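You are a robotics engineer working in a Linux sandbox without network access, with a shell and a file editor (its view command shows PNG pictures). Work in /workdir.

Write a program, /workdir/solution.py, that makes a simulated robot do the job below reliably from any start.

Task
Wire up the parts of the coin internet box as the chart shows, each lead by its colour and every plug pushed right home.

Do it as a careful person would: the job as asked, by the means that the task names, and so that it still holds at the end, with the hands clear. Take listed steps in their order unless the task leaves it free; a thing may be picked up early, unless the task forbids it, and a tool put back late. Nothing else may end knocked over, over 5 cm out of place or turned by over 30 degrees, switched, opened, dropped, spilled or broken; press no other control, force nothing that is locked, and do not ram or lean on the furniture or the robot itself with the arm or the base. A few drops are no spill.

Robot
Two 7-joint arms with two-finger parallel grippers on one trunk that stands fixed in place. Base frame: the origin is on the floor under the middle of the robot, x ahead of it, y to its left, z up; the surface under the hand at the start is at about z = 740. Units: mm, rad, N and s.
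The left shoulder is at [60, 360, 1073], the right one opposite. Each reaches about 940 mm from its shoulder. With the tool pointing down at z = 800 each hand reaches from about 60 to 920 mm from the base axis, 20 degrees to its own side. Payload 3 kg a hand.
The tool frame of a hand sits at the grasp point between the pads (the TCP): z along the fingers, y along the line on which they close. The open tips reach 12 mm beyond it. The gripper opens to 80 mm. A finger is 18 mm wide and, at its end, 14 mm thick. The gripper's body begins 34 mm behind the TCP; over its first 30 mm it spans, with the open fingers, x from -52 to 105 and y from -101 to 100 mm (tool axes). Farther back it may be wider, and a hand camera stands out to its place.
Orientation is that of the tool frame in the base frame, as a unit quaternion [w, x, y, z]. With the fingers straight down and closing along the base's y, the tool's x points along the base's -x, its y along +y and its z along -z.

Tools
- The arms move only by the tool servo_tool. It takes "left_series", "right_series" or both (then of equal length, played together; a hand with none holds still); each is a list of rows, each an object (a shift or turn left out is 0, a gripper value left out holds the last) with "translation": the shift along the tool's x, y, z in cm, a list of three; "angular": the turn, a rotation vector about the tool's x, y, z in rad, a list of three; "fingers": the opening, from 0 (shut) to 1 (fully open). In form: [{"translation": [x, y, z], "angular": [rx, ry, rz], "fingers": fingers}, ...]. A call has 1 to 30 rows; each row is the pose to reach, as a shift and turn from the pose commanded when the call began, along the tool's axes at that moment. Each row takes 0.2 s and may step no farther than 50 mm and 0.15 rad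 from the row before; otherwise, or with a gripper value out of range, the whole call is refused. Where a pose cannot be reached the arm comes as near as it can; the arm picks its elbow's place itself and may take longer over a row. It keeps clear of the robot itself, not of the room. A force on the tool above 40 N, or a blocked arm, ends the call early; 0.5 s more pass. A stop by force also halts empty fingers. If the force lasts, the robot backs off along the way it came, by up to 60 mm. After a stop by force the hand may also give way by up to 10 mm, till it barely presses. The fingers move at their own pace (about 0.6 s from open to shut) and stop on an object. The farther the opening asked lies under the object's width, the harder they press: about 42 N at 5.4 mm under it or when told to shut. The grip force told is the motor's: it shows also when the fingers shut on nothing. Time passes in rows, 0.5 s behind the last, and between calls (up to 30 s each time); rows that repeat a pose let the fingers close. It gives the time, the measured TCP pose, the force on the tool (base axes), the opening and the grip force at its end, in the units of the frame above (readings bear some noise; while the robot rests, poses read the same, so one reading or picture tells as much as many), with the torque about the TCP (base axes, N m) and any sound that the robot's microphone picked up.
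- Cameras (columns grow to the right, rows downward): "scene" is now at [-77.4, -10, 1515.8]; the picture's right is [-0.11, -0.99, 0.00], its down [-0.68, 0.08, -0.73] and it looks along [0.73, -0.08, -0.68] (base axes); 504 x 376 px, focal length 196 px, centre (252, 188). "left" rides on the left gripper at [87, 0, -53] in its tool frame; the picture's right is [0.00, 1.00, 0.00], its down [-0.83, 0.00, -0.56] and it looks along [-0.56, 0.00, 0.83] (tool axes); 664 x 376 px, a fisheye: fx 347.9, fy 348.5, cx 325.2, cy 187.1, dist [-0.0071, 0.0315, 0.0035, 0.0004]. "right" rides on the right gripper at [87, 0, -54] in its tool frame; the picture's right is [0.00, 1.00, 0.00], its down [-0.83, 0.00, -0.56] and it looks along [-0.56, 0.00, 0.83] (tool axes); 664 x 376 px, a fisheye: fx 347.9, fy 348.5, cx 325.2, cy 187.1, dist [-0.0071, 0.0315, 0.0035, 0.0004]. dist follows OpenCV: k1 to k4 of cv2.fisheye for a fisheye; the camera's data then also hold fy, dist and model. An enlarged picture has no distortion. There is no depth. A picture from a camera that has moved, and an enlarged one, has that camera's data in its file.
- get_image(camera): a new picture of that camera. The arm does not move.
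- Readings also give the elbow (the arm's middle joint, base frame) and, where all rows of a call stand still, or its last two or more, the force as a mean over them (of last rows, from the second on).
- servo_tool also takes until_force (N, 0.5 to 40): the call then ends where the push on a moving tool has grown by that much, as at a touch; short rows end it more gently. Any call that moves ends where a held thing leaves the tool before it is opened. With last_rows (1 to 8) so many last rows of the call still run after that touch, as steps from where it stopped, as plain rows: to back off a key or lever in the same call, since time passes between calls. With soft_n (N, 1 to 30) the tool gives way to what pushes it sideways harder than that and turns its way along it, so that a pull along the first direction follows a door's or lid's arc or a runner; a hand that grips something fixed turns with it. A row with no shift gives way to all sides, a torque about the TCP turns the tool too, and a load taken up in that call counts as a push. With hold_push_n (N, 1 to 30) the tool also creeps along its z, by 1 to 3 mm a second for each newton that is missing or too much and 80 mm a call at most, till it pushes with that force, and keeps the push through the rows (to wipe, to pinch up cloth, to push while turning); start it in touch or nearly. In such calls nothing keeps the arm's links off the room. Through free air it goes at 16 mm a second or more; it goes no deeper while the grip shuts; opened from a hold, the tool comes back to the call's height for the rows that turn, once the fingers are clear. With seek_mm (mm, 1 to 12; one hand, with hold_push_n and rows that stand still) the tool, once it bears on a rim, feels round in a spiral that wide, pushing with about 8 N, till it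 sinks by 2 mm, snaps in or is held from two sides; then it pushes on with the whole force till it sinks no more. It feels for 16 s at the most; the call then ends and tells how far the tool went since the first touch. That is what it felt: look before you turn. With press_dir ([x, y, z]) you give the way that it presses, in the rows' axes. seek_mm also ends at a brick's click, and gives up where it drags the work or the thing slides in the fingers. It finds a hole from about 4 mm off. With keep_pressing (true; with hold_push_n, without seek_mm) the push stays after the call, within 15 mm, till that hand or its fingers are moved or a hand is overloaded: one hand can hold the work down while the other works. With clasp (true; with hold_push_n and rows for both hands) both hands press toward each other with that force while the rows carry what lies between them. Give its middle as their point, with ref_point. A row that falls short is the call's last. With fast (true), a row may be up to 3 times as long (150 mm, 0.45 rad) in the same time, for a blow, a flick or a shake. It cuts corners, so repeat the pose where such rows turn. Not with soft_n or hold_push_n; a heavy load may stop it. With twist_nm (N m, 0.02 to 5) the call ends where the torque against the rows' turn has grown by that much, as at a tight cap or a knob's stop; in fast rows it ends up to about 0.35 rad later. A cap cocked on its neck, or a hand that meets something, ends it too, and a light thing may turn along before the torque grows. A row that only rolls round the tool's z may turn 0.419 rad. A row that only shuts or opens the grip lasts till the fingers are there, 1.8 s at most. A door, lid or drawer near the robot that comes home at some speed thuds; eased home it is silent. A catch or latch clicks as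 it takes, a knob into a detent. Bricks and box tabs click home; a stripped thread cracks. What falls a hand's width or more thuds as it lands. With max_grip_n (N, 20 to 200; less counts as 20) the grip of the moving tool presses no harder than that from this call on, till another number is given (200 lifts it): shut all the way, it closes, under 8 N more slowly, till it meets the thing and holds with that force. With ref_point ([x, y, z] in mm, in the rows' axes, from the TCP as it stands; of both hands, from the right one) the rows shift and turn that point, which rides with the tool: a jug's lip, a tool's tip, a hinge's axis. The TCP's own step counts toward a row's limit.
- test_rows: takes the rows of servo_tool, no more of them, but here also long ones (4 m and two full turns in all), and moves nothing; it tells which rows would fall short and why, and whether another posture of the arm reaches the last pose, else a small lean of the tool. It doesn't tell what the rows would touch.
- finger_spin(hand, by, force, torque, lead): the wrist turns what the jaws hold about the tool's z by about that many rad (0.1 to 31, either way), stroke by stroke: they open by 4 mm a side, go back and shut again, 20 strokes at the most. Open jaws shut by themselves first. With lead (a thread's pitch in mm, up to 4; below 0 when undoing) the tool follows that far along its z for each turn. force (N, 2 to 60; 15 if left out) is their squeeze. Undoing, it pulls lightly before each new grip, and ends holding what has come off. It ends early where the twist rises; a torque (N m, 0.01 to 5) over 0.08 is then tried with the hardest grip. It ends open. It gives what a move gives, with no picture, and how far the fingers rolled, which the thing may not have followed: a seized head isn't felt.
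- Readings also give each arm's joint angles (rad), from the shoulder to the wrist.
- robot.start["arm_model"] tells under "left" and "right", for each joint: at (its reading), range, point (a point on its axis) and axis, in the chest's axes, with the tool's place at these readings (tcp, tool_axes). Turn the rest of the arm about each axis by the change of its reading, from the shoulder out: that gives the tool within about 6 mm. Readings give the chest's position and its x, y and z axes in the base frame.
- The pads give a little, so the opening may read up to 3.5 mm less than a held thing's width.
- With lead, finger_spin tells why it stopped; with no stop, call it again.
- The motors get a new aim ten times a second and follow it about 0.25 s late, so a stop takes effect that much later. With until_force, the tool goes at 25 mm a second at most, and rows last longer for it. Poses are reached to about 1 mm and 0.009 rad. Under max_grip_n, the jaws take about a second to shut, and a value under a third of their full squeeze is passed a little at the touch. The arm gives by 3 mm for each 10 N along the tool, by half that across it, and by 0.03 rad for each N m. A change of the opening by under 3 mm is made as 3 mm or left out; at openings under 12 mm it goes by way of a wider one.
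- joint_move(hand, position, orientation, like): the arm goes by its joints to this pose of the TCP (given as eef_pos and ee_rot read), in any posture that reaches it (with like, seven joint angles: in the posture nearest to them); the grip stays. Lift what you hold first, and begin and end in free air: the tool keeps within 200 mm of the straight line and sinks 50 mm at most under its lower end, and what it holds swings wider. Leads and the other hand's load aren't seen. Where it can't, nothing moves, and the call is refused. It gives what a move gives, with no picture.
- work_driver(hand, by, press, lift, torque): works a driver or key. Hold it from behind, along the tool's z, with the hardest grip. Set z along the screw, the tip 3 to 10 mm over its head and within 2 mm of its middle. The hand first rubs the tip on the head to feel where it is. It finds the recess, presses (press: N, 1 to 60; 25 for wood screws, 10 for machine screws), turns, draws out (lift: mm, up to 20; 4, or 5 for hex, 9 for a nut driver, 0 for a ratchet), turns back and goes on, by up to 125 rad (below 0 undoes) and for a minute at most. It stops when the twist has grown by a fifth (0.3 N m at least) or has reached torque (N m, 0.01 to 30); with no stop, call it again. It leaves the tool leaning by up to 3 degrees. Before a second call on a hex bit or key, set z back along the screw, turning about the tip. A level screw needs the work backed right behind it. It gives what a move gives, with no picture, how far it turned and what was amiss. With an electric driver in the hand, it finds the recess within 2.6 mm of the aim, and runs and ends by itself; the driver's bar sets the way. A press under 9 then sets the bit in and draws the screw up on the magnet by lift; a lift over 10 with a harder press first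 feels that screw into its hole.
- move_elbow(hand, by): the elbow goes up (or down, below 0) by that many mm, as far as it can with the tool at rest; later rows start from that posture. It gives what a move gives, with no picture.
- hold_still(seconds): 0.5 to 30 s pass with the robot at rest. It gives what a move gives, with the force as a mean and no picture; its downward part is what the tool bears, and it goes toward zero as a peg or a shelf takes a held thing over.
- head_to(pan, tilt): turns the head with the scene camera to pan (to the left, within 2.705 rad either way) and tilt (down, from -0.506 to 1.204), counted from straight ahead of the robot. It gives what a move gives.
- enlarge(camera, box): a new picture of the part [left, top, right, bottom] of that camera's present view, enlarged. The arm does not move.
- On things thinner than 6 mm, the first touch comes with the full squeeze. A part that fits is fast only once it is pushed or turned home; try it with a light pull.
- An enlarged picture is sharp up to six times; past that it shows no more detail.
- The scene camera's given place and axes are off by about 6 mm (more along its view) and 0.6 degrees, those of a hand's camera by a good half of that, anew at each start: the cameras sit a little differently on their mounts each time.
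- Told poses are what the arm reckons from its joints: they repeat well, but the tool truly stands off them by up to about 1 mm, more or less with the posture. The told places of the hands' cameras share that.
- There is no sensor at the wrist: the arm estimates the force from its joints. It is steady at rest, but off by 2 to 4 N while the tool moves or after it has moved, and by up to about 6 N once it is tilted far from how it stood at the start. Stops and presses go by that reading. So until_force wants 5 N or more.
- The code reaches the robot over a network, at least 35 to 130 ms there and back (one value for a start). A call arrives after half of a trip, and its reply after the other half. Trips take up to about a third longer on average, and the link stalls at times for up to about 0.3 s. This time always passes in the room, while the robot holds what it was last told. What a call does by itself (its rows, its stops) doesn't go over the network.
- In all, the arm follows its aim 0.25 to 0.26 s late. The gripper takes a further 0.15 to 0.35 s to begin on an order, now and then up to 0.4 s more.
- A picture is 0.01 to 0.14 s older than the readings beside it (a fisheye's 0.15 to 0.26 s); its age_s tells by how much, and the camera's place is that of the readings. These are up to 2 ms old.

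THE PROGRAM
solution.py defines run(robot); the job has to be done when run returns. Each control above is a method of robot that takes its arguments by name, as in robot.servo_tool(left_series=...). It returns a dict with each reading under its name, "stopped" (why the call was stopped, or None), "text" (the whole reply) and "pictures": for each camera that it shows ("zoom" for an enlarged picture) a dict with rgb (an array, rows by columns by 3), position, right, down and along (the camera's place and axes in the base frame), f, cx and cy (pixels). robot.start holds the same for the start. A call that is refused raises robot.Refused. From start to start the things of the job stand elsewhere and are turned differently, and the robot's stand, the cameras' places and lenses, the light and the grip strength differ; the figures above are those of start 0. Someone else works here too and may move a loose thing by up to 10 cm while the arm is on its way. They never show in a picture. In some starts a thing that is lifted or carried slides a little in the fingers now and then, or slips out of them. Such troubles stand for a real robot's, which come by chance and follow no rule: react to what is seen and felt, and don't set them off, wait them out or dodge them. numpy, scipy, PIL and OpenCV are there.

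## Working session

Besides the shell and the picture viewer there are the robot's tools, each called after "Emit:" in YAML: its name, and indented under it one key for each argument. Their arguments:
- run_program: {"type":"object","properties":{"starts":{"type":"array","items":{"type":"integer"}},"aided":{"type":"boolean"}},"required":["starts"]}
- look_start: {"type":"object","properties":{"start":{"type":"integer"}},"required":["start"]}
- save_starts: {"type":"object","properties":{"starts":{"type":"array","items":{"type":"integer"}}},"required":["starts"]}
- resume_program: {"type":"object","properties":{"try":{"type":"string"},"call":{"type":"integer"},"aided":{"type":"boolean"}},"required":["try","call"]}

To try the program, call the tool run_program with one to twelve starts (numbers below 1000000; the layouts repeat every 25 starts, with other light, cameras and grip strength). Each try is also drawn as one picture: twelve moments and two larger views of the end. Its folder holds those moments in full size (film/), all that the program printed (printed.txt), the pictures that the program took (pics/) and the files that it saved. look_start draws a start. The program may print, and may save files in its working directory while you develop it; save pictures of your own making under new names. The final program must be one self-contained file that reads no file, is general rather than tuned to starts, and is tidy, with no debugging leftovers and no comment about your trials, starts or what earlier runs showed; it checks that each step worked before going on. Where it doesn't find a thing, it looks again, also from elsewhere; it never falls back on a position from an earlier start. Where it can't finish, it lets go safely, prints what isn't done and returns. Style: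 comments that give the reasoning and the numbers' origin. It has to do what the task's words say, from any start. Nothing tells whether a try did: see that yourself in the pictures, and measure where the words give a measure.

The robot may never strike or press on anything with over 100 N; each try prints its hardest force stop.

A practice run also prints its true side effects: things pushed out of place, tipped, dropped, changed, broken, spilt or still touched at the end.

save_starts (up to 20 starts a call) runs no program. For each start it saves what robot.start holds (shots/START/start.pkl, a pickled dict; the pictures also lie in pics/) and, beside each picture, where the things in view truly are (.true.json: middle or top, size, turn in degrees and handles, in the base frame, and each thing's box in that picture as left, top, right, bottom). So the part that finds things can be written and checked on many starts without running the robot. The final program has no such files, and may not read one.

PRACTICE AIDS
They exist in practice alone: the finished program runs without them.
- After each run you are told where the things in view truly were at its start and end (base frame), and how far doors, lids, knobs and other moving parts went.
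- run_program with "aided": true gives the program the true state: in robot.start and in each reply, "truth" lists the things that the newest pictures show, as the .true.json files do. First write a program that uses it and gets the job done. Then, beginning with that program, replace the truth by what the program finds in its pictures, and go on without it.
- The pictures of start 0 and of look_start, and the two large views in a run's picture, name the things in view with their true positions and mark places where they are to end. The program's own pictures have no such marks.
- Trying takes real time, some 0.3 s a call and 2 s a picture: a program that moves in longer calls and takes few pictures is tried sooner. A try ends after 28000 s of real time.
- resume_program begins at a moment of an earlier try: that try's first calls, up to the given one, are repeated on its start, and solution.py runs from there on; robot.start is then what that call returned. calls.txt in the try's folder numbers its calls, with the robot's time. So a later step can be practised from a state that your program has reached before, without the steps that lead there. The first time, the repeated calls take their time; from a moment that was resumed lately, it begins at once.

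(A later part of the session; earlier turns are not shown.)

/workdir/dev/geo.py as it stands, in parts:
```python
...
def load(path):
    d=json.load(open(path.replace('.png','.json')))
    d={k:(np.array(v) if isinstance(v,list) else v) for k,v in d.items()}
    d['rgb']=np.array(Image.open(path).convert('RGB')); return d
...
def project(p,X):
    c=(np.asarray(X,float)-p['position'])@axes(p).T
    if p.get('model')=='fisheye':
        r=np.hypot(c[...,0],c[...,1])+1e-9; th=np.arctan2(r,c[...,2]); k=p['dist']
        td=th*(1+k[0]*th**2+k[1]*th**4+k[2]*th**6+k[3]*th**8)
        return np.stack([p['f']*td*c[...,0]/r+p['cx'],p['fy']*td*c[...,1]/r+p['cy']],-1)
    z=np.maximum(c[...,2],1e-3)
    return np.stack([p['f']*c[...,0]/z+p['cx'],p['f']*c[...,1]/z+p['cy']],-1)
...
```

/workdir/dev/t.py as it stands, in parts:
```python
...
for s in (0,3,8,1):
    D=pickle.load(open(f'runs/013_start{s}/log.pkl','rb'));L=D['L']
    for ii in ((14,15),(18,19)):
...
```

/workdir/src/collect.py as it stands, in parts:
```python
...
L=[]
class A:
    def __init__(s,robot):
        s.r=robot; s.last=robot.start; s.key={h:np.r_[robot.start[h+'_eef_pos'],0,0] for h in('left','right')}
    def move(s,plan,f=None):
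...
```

View /workdir/dev/t.png

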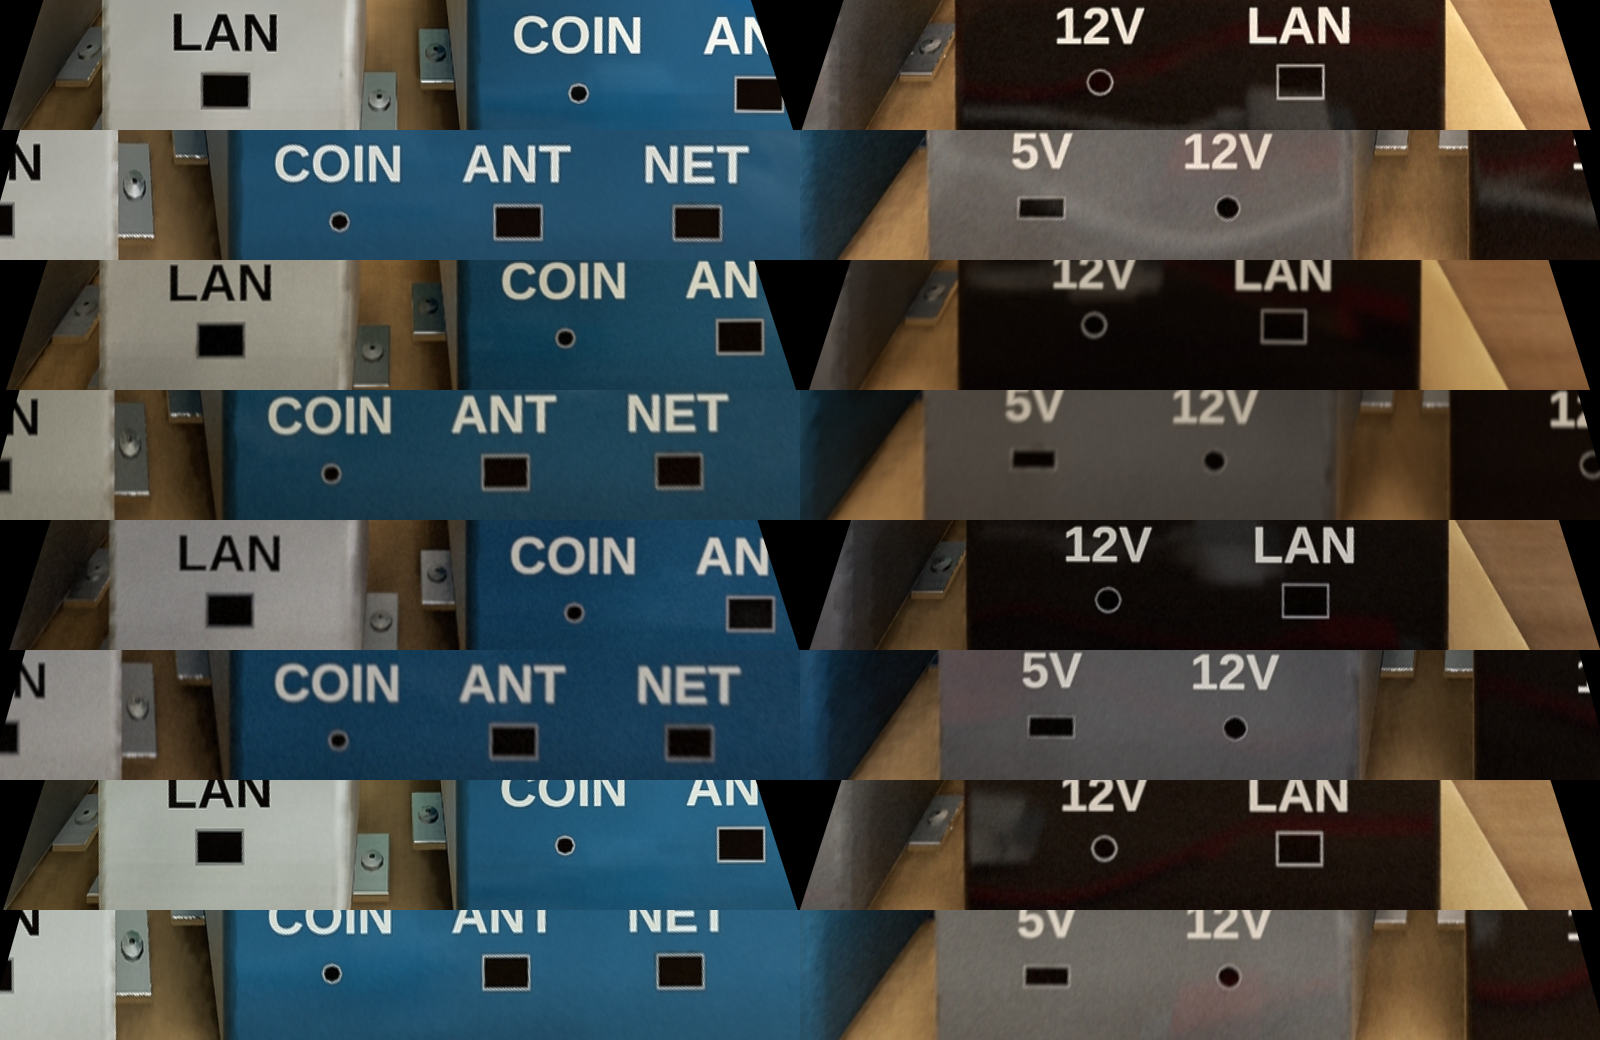

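View /workdir/dev/t2.png

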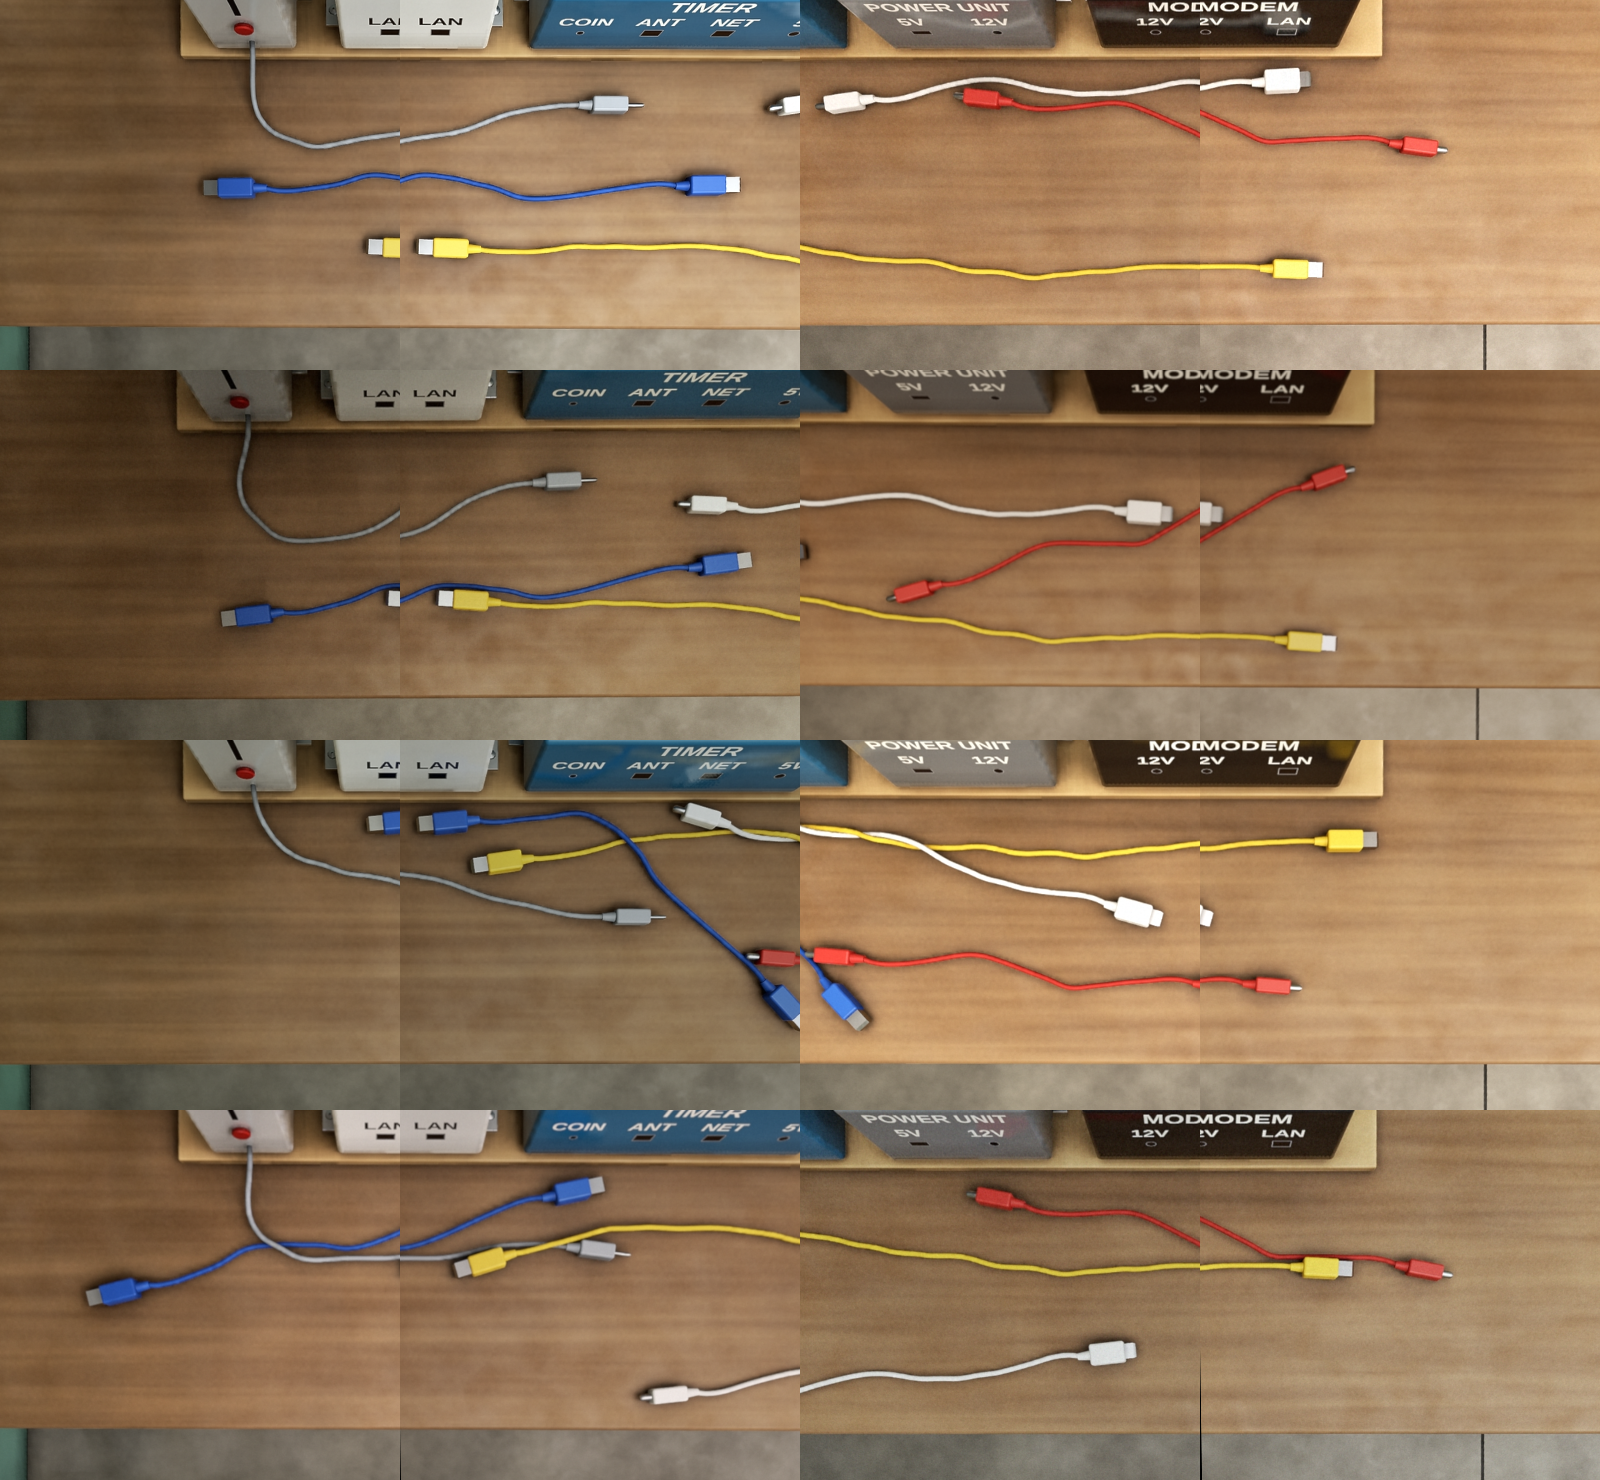

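```bash
cd /workdir && cat > dev/cal.py <<'E'
import numpy as np, cv2, pickle
from scipy.spatial.transform import Rotation as Rot
from scipy.optimize import least_squares
DOWN=np.diag([-1.,1,-1])
def axes(yaw,pitch): return Rot.from_euler('ZY',[yaw,-pitch],degrees=True).as_matrix()@DOWN
CAM=np.array([87,0,-53.5]); CAX=np.array([[0,1,0],[-.8267,0,-.5627],[-.5627,0,.8267]]); CAX=Rot.from_matrix(CAX).as_matrix()
def proj(p,eye,ax,X):
    c=(X-eye)@ax.T; return c[...,:2]/c[...,2:]*p['f']+[p['cx'],p['cy']]
def patch(p,eye,ax,c,du,dv,nu,nv):
    g=c+np.arange(-nu,nu+1)[None,:,None]*np.array(du,float)+np.arange(-nv,nv+1)[:,None,None]*np.array(dv,float)
    uv=proj(p,eye,ax,g).astype('f4'); ok=((uv>=0)&(uv<=663)).all(-1)
    return cv2.remap(p['rgb'],uv[...,0],uv[...,1],cv2.INTER_LINEAR).astype('f4'),g,ok
def peak(im,k,g):
    r=cv2.matchTemplate(im,k.astype('f4'),cv2.TM_CCORR); _,v,_,(i,j)=cv2.minMaxLoc(r)
    w=np.clip(r-0.93*v,0,None); w[:max(0,j-8)]=0;w[j+9:]=0;w[:,:max(0,i-8)]=0;w[:,i+9:]=0
    a,b=k.shape[0]//2,k.shape[1]//2
    return (g[a:-a,b:-b]*w[...,None]).sum((0,1))/w.sum(),v
def finger(p,sg):
    im,g,ok=patch(p,CAM,CAX,np.array([9,sg*50.5,12]),[0,sg*.1,0],[0,0,.1],150,180)
    v,u=np.mgrid[-100:101,-45:46]*.1
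    k=((u>0)&(u<4)&(v<0))*2.-((u<0)&(u>-4)&(v<0))*1.-((u>0)&(u<4)&(v>0)&(v<4))*2.5
    k[:,45]=0;k[100]=0
    im=np.log(im.min(2)+15); 
    r=cv2.matchTemplate(im,k.astype('f4')/400/10,cv2.TM_CCORR); _,val,_,(i,j)=cv2.minMaxLoc(r)
    return g[j+100,i+45],val
SOCK={'ALAN':(180,'rj'),'COIN':(78,'pin'),'ANT':(26,'rj'),'NET':(-26,'rj'),'T5':(-78,'b'),'P5':(-182,'usb'),'P12':(-238,'b'),'M12':(-355,'b'),'MLAN':(-415,'rj')}
HOLE={'rj':(12.9,9.2),'usb':(13.2,5.7),'b':(6.7,),'pin':(4.7,)}
def socket(p,eye,ax,c,kind):
    im,g,ok=patch(p,eye,ax,np.array(c,float),[0,.1,0],[0,0,.1],150,120)
    v,u=np.mgrid[-56:57,-76:77]*.1; h=HOLE[kind]
    d=np.hypot(u,v)-h[0]/2 if len(h)==1 else np.maximum(abs(u)-h[0]/2,abs(v)-h[1]/2)
    rim=(d>0)&(d<.7); ins=(d<-.1)&(d>-1.5)
    if ok.mean()<.95: return None,0
    return peak(np.log(im.mean(2)+12),rim/rim.sum()-ins/ins.sum(),g)
def q2R(q): return Rot.from_quat([*q[1:],q[0]]).as_matrix()
if __name__=='__main__':
    OBS=[];FO=[]
    for s in range(12):
        D=pickle.load(open(f'runs/013_start{s}/log.pkl','rb'));L=D['L']
        for i in range(4):
            sg=1-2*(i%2); X,v=finger(L[i]['pic'],sg); FO.append((2*s+i//2,sg,(X-CAM)@CAX.T)); print(np.round(X,1),round(v,2),end=' ')
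        print()
        for i,l in enumerate(L):
            if l['tag']!='sock' or i in(16,17): continue
            p=l['pic'];h=l['cam'];eye=np.array(p['position']);ax=Rot.from_matrix([p['right'],p['down'],p['along']]).as_matrix()
            R=q2R(l['read'][h+'_ee_rot']);t=np.array(l['read'][h+'_eef_pos']); Rk=axes(*l['key'][3:])
            for n,(name,(y,kind)) in enumerate(SOCK.items()):
                X,v=socket(p,eye,ax,[790,D['y0']+y,783],kind)
                if X is None: continue
                OBS.append(dict(c=2*s+(h=='right'),s=s,n=n,v=v,d=(X-eye)@ax.T,y0=D['y0'],i=i,cam=(eye,ax),eef=(t+R@CAM,CAX@R.T),key=(l['key'][:3]+Rk@CAM,CAX@Rk.T)))
    pickle.dump((OBS,FO),open('dev/obs.pkl','wb'))
    for n,name in enumerate(SOCK): print(name,np.round(np.percentile([o['v'] for o in OBS if o['n']==n] or [0],[0,50,100]),2))
E
python3 dev/cal.py
cat > dev/ba.py <<'E'
from cal import *
OBS,FO=pickle.load(open('dev/obs.pkl','rb'))
Y=np.array([v[0] for v in SOCK.values()],float)
c=np.array([o['c'] for o in OBS]);n=np.array([o['n'] for o in OBS]);d=np.array([o['d'] for o in OBS]);y0=np.array([o['y0'] for o in OBS])
fc=np.array([f[0] for f in FO]);fs=np.array([f[1] for f in FO]);fd=np.array([f[2] for f in FO])
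for src in('cam','eef','mean'):
    if src=='mean': E=np.array([(o['cam'][0]+o['eef'][0])/2 for o in OBS]);A=np.array([(o['cam'][1]+o['eef'][1])/2 for o in OBS])
    else: E=np.array([o[src][0] for o in OBS]);A=np.array([o[src][1] for o in OBS])
    def res(x,split=False):
        m=x[:144].reshape(24,6);dy=x[144:153];gx,gz=x[153:155];F=x[155:158]
        Q=Rot.from_rotvec(m[:,3:]/100).as_matrix()
        X=np.stack([790+gx+0*y0,y0+Y[n]+dy[n],783+gz+0*y0],1)
        q=np.einsum('nij,nj->ni',Q[c],np.einsum('nij,nj->ni',A,X-E)-m[c,:3])
        r1=q[:,:2]-d[:,:2]/d[:,2:]*q[:,2:]
        Xf=np.stack([F[0]+0*fs,fs*F[1],F[2]+0*fs],1)
        q=np.einsum('nij,nj->ni',Q[fc],(Xf-CAM)@CAX.T-m[fc,:3]); r2=q[:,:2]-fd[:,:2]/fd[:,2:]*q[:,2:]
        if split: return r1,r2
        return np.r_[r1.ravel()/.5,r2.ravel()/.12,m[:,:3].ravel()/3.5,m[:,3:].ravel()/.5,dy/5,(F[0]-9)/.3]
    r=least_squares(res,np.r_[np.zeros(155),9,50.5,12],loss='soft_l1');x=r.x;r1,r2=res(x,True)
    print(src,'rms',r1.std(0).round(2),r2.std(0).round(2),abs(r1).max().round(2),'dy',x[144:153].round(2),'gx,gz',x[153:155].round(2),'F',x[155:].round(2))
    m=x[:144].reshape(24,6);print(' mean',m.mean(0).round(2),'std',m.std(0).round(2))
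    pickle.dump(m,open(f'dev/mount_{src}.pkl','wb'))
print('cam-key',np.array([o['cam'][0]-o['key'][0] for o in OBS if o['i']<16]).std(0),'eef-key',np.array([o['eef'][0]-o['key'][0] for o in OBS if o['i']<16]).std(0),'cam-eef',np.array([o['eef'][0]-o['cam'][0] for o in OBS]).std(0),np.array([o['eef'][0]-o['cam'][0] for o in OBS]).mean(0))
E
python3 dev/ba.py
```

```text
[ 9.  52.7 12.3] 2.62 [  9.  -54.2  12.7] 2.02 [ 9.  49.3 12.6] 2.15 [  9.  -51.7  12.6] 1.9 
[ 9.  52.8  5.1] 2.44 [  9.  -46.6   4.3] 1.99 [ 9.  45.1  8.9] 2.1 [  9. -48.   9.] 1.77 
[ 9.  52.1  7.7] 2.54 [  9.  -49.1   8.1] 1.97 [ 9.  47.9  8.3] 1.97 [  9.  -56.5   8. ] 1.77 
[ 9.  52.7  9.5] 2.76 [  9.  -47.3   8.8] 2.34 [ 9.  48.6 11.1] 2.39 [  9. -44.  12.] 1.95 
[ 9.  46.4  9.3] 2.85 [  9.  -49.    8.7] 2.22 [ 9.  47.9  8.2] 2.39 [  9.  -48.8   8.2] 1.98 
[ 9.  48.3 14.5] 2.54 [  9.  -47.   14.2] 1.94 [ 9.  48.5 10. ] 2.17 [  9.  -49.6  10.4] 1.84 
[ 9.  45.7 13.4] 2.77 [  9.  -51.7  13.9] 2.41 [ 9.  47.9  8.2] 2.27 [  9.  -41.8   8.2] 2.01 
[ 9.  49.9  8.2] 2.56 [  9.  -49.5   7.9] 2.26 [ 9.  50.5  9.7] 2.37 [  9.  -48.8  10.1] 1.96 
[ 9.  52.7 15.1] 2.76 [  9.  -50.6  15.5] 2.13 [ 9.  48.4 13.5] 2.32 [  9.  -49.3  14. ] 2.06 
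[ 9.  51.6  8.9] 2.64 [  9.  -48.    8.9] 2.21 [ 9.  48.6  7.7] 2.3 [  9.  -48.4   8.6] 1.93 
[ 9.  48.8 11. ] 3.0 [  9.  -50.   10.5] 2.15 [ 9.  51.1 12.4] 2.18 [  9.  -51.8  13. ] 1.93 
[ 9.  51.   8.5] 2.41 [  9.  -44.5   9. ] 1.99 [ 9. 53. 14.] 2.03 [  9.  -45.4  14.4] 1.83 
ALAN [1.25 1.49 1.81]
COIN [0.33 1.36 1.82]
ANT [0.47 1.48 1.91]
NET [0.47 1.13 1.63]
T5 [0.21 0.76 1.19]
P5 [0.75 1.2  1.51]
P12 [0.65 1.27 1.69]
M12 [0.48 1.15 1.7 ]
MLAN [0.23 1.41 1.8 ]
cam rms [0.98 0.81] [0.04 0.06] 9.95 dy [ 0.18  0.29  0.27  0.35  0.57 -0.69 -0.4  -0.27 -0.12] gx,gz [-0.04 -0.47] F [ 9.15 49.11  9.82]
 mean [-0.55  0.25 -0.45 -0.03 -0.05  0.11] std [2.09 2.13 3.99 0.44 0.5  0.3 ]
eef rms [0.94 0.77] [0.02 0.03] 10.95 dy [ 0.08  0.13  0.11  0.17  0.2  -0.31 -0.18 -0.15 -0.11] gx,gz [-0.37 -0.52] F [ 9.08 49.17 10.06]
 mean [-0.6   0.11 -0.32 -0.   -0.09  0.12] std [1.9  2.14 3.98 0.41 0.36 0.31]
mean rms [0.93 0.78] [0.03 0.04] 10.41 dy [ 0.11  0.19  0.17  0.24  0.37 -0.4  -0.23 -0.16 -0.08] gx,gz [-0.23 -0.47] F [ 9.11 49.16  9.93]
 mean [-0.59  0.18 -0.43 -0.01 -0.08  0.12] std [1.97 2.13 3.99 0.4  0.37 0.3 ]
cam-key [0.94677816 1.02591423 0.41121433] eef-key [0.28112482 0.3867004  0.31280822] cam-eef [0.84820966 0.90966175 0.33330068] [-0.75076966 -0.09511955  0.22649548]
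```

```bash
cd /workdir && python3 - <<'E'
s=open('dev/cal.py').read()
s=s.replace("X,v=socket(p,eye,ax,[790,D['y0']+y,783],kind)","m=MM[2*s+(h=='right')];eye=eye0+ax0.T@m[:3];ax=Rot.from_rotvec(m[3:]/100).as_matrix()@ax0\n                X,v=socket(p,eye,ax,[790,D['y0']+y,783],kind)")
s=s.replace("R=q2R(l['read']","eye0,ax0=eye,ax;R=q2R(l['read']").replace("cam=(eye,ax)","cam=(eye0,ax0)").replace("OBS=[];FO=[]","OBS=[];FO=[];MM=pickle.load(open('dev/mount_cam.pkl','rb'))").replace("; print(np.round(X,1),round(v,2),end=' ')","").replace("        print()\n","")
open('dev/cal.py','w').write(s)
E
python3 dev/cal.py; python3 dev/ba.py
```

```text
ALAN [1.23 1.49 1.86]
COIN [0.77 1.34 1.76]
ANT [0.94 1.49 1.96]
NET [0.77 1.21 1.62]
T5 [0.62 1.03 1.4 ]
P5 [0.79 1.19 1.5 ]
P12 [0.7  1.29 1.66]
M12 [0.74 1.2  1.57]
MLAN [0.68 1.44 1.8 ]
cam rms [0.46 0.24] [0.04 0.06] 1.37 dy [ 0.27  0.3   0.27  0.39  0.51 -0.68 -0.41 -0.28 -0.12] gx,gz [ 0.02 -0.37] F [ 9.13 49.16  9.68]
 mean [-0.57  0.28 -0.63  0.02 -0.06  0.11] std [2.1  2.13 4.   0.48 0.51 0.3 ]
eef rms [0.23 0.22] [0.02 0.03] 0.82 dy [ 0.12  0.14  0.14  0.23  0.43 -0.28 -0.17 -0.15 -0.1 ] gx,gz [-0.35 -0.33] F [ 9.07 49.18  9.87]
 mean [-0.61  0.19 -0.48  0.03 -0.1   0.12] std [1.89 2.13 3.98 0.43 0.36 0.32]
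mean rms [0.29 0.2 ] [0.02 0.04] 0.92 dy [ 0.19  0.19  0.18  0.27  0.45 -0.4  -0.25 -0.18 -0.09] gx,gz [-0.18 -0.34] F [ 9.09 49.2   9.77]
 mean [-0.59  0.22 -0.61  0.03 -0.09  0.12] std [1.97 2.13 3.99 0.43 0.37 0.3 ]
cam-key [0.93955602 1.02091416 0.40806121] eef-key [0.27824291 0.38388978 0.3096119 ] cam-eef [0.84349935 0.90865825 0.3334361 ] [-0.75369374 -0.09338743  0.22356249]
```

```bash
cd /workdir
cat > dev/t.py <<'E'
from cal import *
import collections
MM=pickle.load(open('dev/mount_eef.pkl','rb'))
S=collections.defaultdict(list)
for s in range(12):
    D=pickle.load(open(f'runs/013_start{s}/log.pkl','rb'));L=D['L']
    for i in (9,10,12,13):
        l=L[i];h=l['cam'];m=MM[2*s+(h=='right')];R=q2R(l['read'][h+'_ee_rot']);t=np.array(l['read'][h+'_eef_pos'])
        ax0=CAX@R.T;eye=t+R@CAM+ax0.T@m[:3];ax=Rot.from_rotvec(m[3:]/100).as_matrix()@ax0
        for T in D['truth']:
            if 'plug' not in T['name']: continue
            a=np.radians(T['yaw']+90);u=np.array([np.cos(a),np.sin(a),0]);v=np.array([-u[1],u[0],0]);c=np.array(T['centre'])
            im,g,ok=patch(l['pic'],eye,ax,c+[0,0,4],u*.5,v*.5,60,50)
            if not ok.all(): continue
            tab=np.median(im[g[...,0]<782],0)
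            f=lambda p:np.log(p+8)-np.log(tab+8)
            S[T['name']].append(f(np.median(im[44:57,40:80].reshape(-1,3),0)))
            S['tab'].append(np.log(tab+8))
            if T['name'][0] in 'by': S['tip'].append(f(np.median(im[46:55,92:104].reshape(-1,3),0)))
            S['shadow'].append(f(np.percentile(im[g[...,0]<782],2,axis=0)))
        im,g,ok=patch(l['pic'],eye,ax,np.array([787,l['key'][1]+(-140 if i in(9,12) else 140)*.3,749]),[.5,0,0],[0,1,0],2,20);S['board'].append(f(np.median(im.reshape(-1,3),0)))
        im,g,ok=patch(l['pic'],eye,ax,np.array([550,l['key'][1]+(-140 if i in(9,12) else 140),749]),[.5,0,0],[0,1,0],2,20);S['floor'].append(f(np.median(im.reshape(-1,3),0)))
for k,v in S.items():
    v=np.array(v);F=np.stack([v.mean(1),v[:,0]-v[:,1],v[:,1]-v[:,2]],1)
    print(f'{k:12}',len(v),*[np.percentile(F[:,j],[0,10,50,90,100]).round(2) for j in range(3)])
E
python3 dev/t.py
```

```text
blue plug    27 [0.03 0.04 0.11 0.21 0.26] [-0.92 -0.84 -0.65 -0.54 -0.48] [-1.09 -1.01 -0.82 -0.7  -0.56]
tab          117 [4.12 4.45 4.71 4.93 5.08] [-0.04  0.19  0.25  0.35  0.53] [0.22 0.26 0.32 0.38 0.46]
tip          50 [0.02 0.15 0.55 0.77 0.89] [-0.26 -0.24 -0.21 -0.14  0.02] [-0.35 -0.33 -0.27 -0.23 -0.19]
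shadow       117 [-1.38 -1.05 -0.75 -0.54 -0.38] [-0.53 -0.4   0.    0.32  0.63] [-0.37 -0.11  0.01  0.25  0.41]
yellow plug  23 [0.28 0.29 0.39 0.46 0.48] [-0.24 -0.2  -0.14 -0.12 -0.11] [0.15 0.27 0.44 0.59 0.64]
white plug   28 [0.58 0.64 0.73 0.89 0.97] [-0.29 -0.28 -0.26 -0.22 -0.19] [-0.39 -0.35 -0.32 -0.29 -0.24]
grey plug    12 [0.49 0.52 0.56 0.59 0.63] [-0.28 -0.26 -0.25 -0.25 -0.24] [-0.34 -0.34 -0.32 -0.3  -0.29]
board        48 [-0.17  0.05  0.25  0.52  0.83] [-0.35 -0.19 -0.05  0.02  0.08] [-0.01  0.03  0.06  0.12  0.15]
floor        48 [-0.14  0.08  0.22  0.39  0.57] [-0.46 -0.33 -0.19 -0.16 -0.04] [-0.25 -0.22 -0.19 -0.16 -0.12]
red plug     27 [-0.11 -0.08 -0.01  0.05  0.08] [0.43 0.49 0.62 0.78 0.96] [-0.22 -0.21 -0.19 -0.15 -0.11]
```

```bash
cd /workdir && cat >> dev/t.py <<'E'
E
sed -i "s/S\['tab'\].append(np.log(tab+8))/S['tab'].append(np.log(tab+8));T['name'][0] in 'gw' and W.append((T['name'][0],round(float(tab[1])),round(float(np.median(im[44:57,40:80,1]))),s,h[0]))/; s/^S=coll/W=[];S=coll/" dev/t.py; echo "print(sorted(W))" >> dev/t.py; python3 dev/t.py | tail -1
```

```text
[('g', 85, 153, 3, 'l'), ('g', 85, 163, 8, 'l'), ('g', 92, 162, 5, 'l'), ('g', 94, 173, 9, 'l'), ('g', 98, 178, 11, 'l'), ('g', 100, 178, 6, 'l'), ('g', 107, 175, 2, 'l'), ('g', 107, 182, 10, 'l'), ('g', 107, 190, 1, 'l'), ('g', 110, 188, 4, 'l'), ('g', 117, 205, 7, 'l'), ('g', 124, 217, 0, 'l'), ('w', 82, 195, 5, 'l'), ('w', 84, 227, 8, 'r'), ('w', 85, 203, 8, 'r'), ('w', 86, 230, 6, 'l'), ('w', 87, 216, 10, 'r'), ('w', 88, 229, 8, 'l'), ('w', 95, 214, 3, 'l'), ('w', 98, 214, 3, 'r'), ('w', 101, 227, 9, 'r'), ('w', 103, 216, 1, 'r'), ('w', 105, 241, 6, 'r'), ('w', 105, 253, 4, 'r'), ('w', 107, 225, 10, 'l'), ('w', 107, 248, 0, 'r'), ('w', 109, 244, 4, 'r'), ('w', 112, 231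, 9, 'l'), ('w', 113, 233, 4, 'l'), ('w', 115, 220, 11, 'r'), ('w', 118, 220, 2, 'l'), ('w', 118, 254, 0, 'r'), ('w', 124, 255, 0, 'l'), ('w', 125, 255, 7, 'r'), ('w', 127, 230, 11, 'l'), ('w', 127, 242, 1, 'l'), ('w', 127, 247, 2, 'r'), ('w', 129, 255, 7, 'r'), ('w', 130, 255, 7, 'l'), ('w', 138, 255, 5, 'r')]
```

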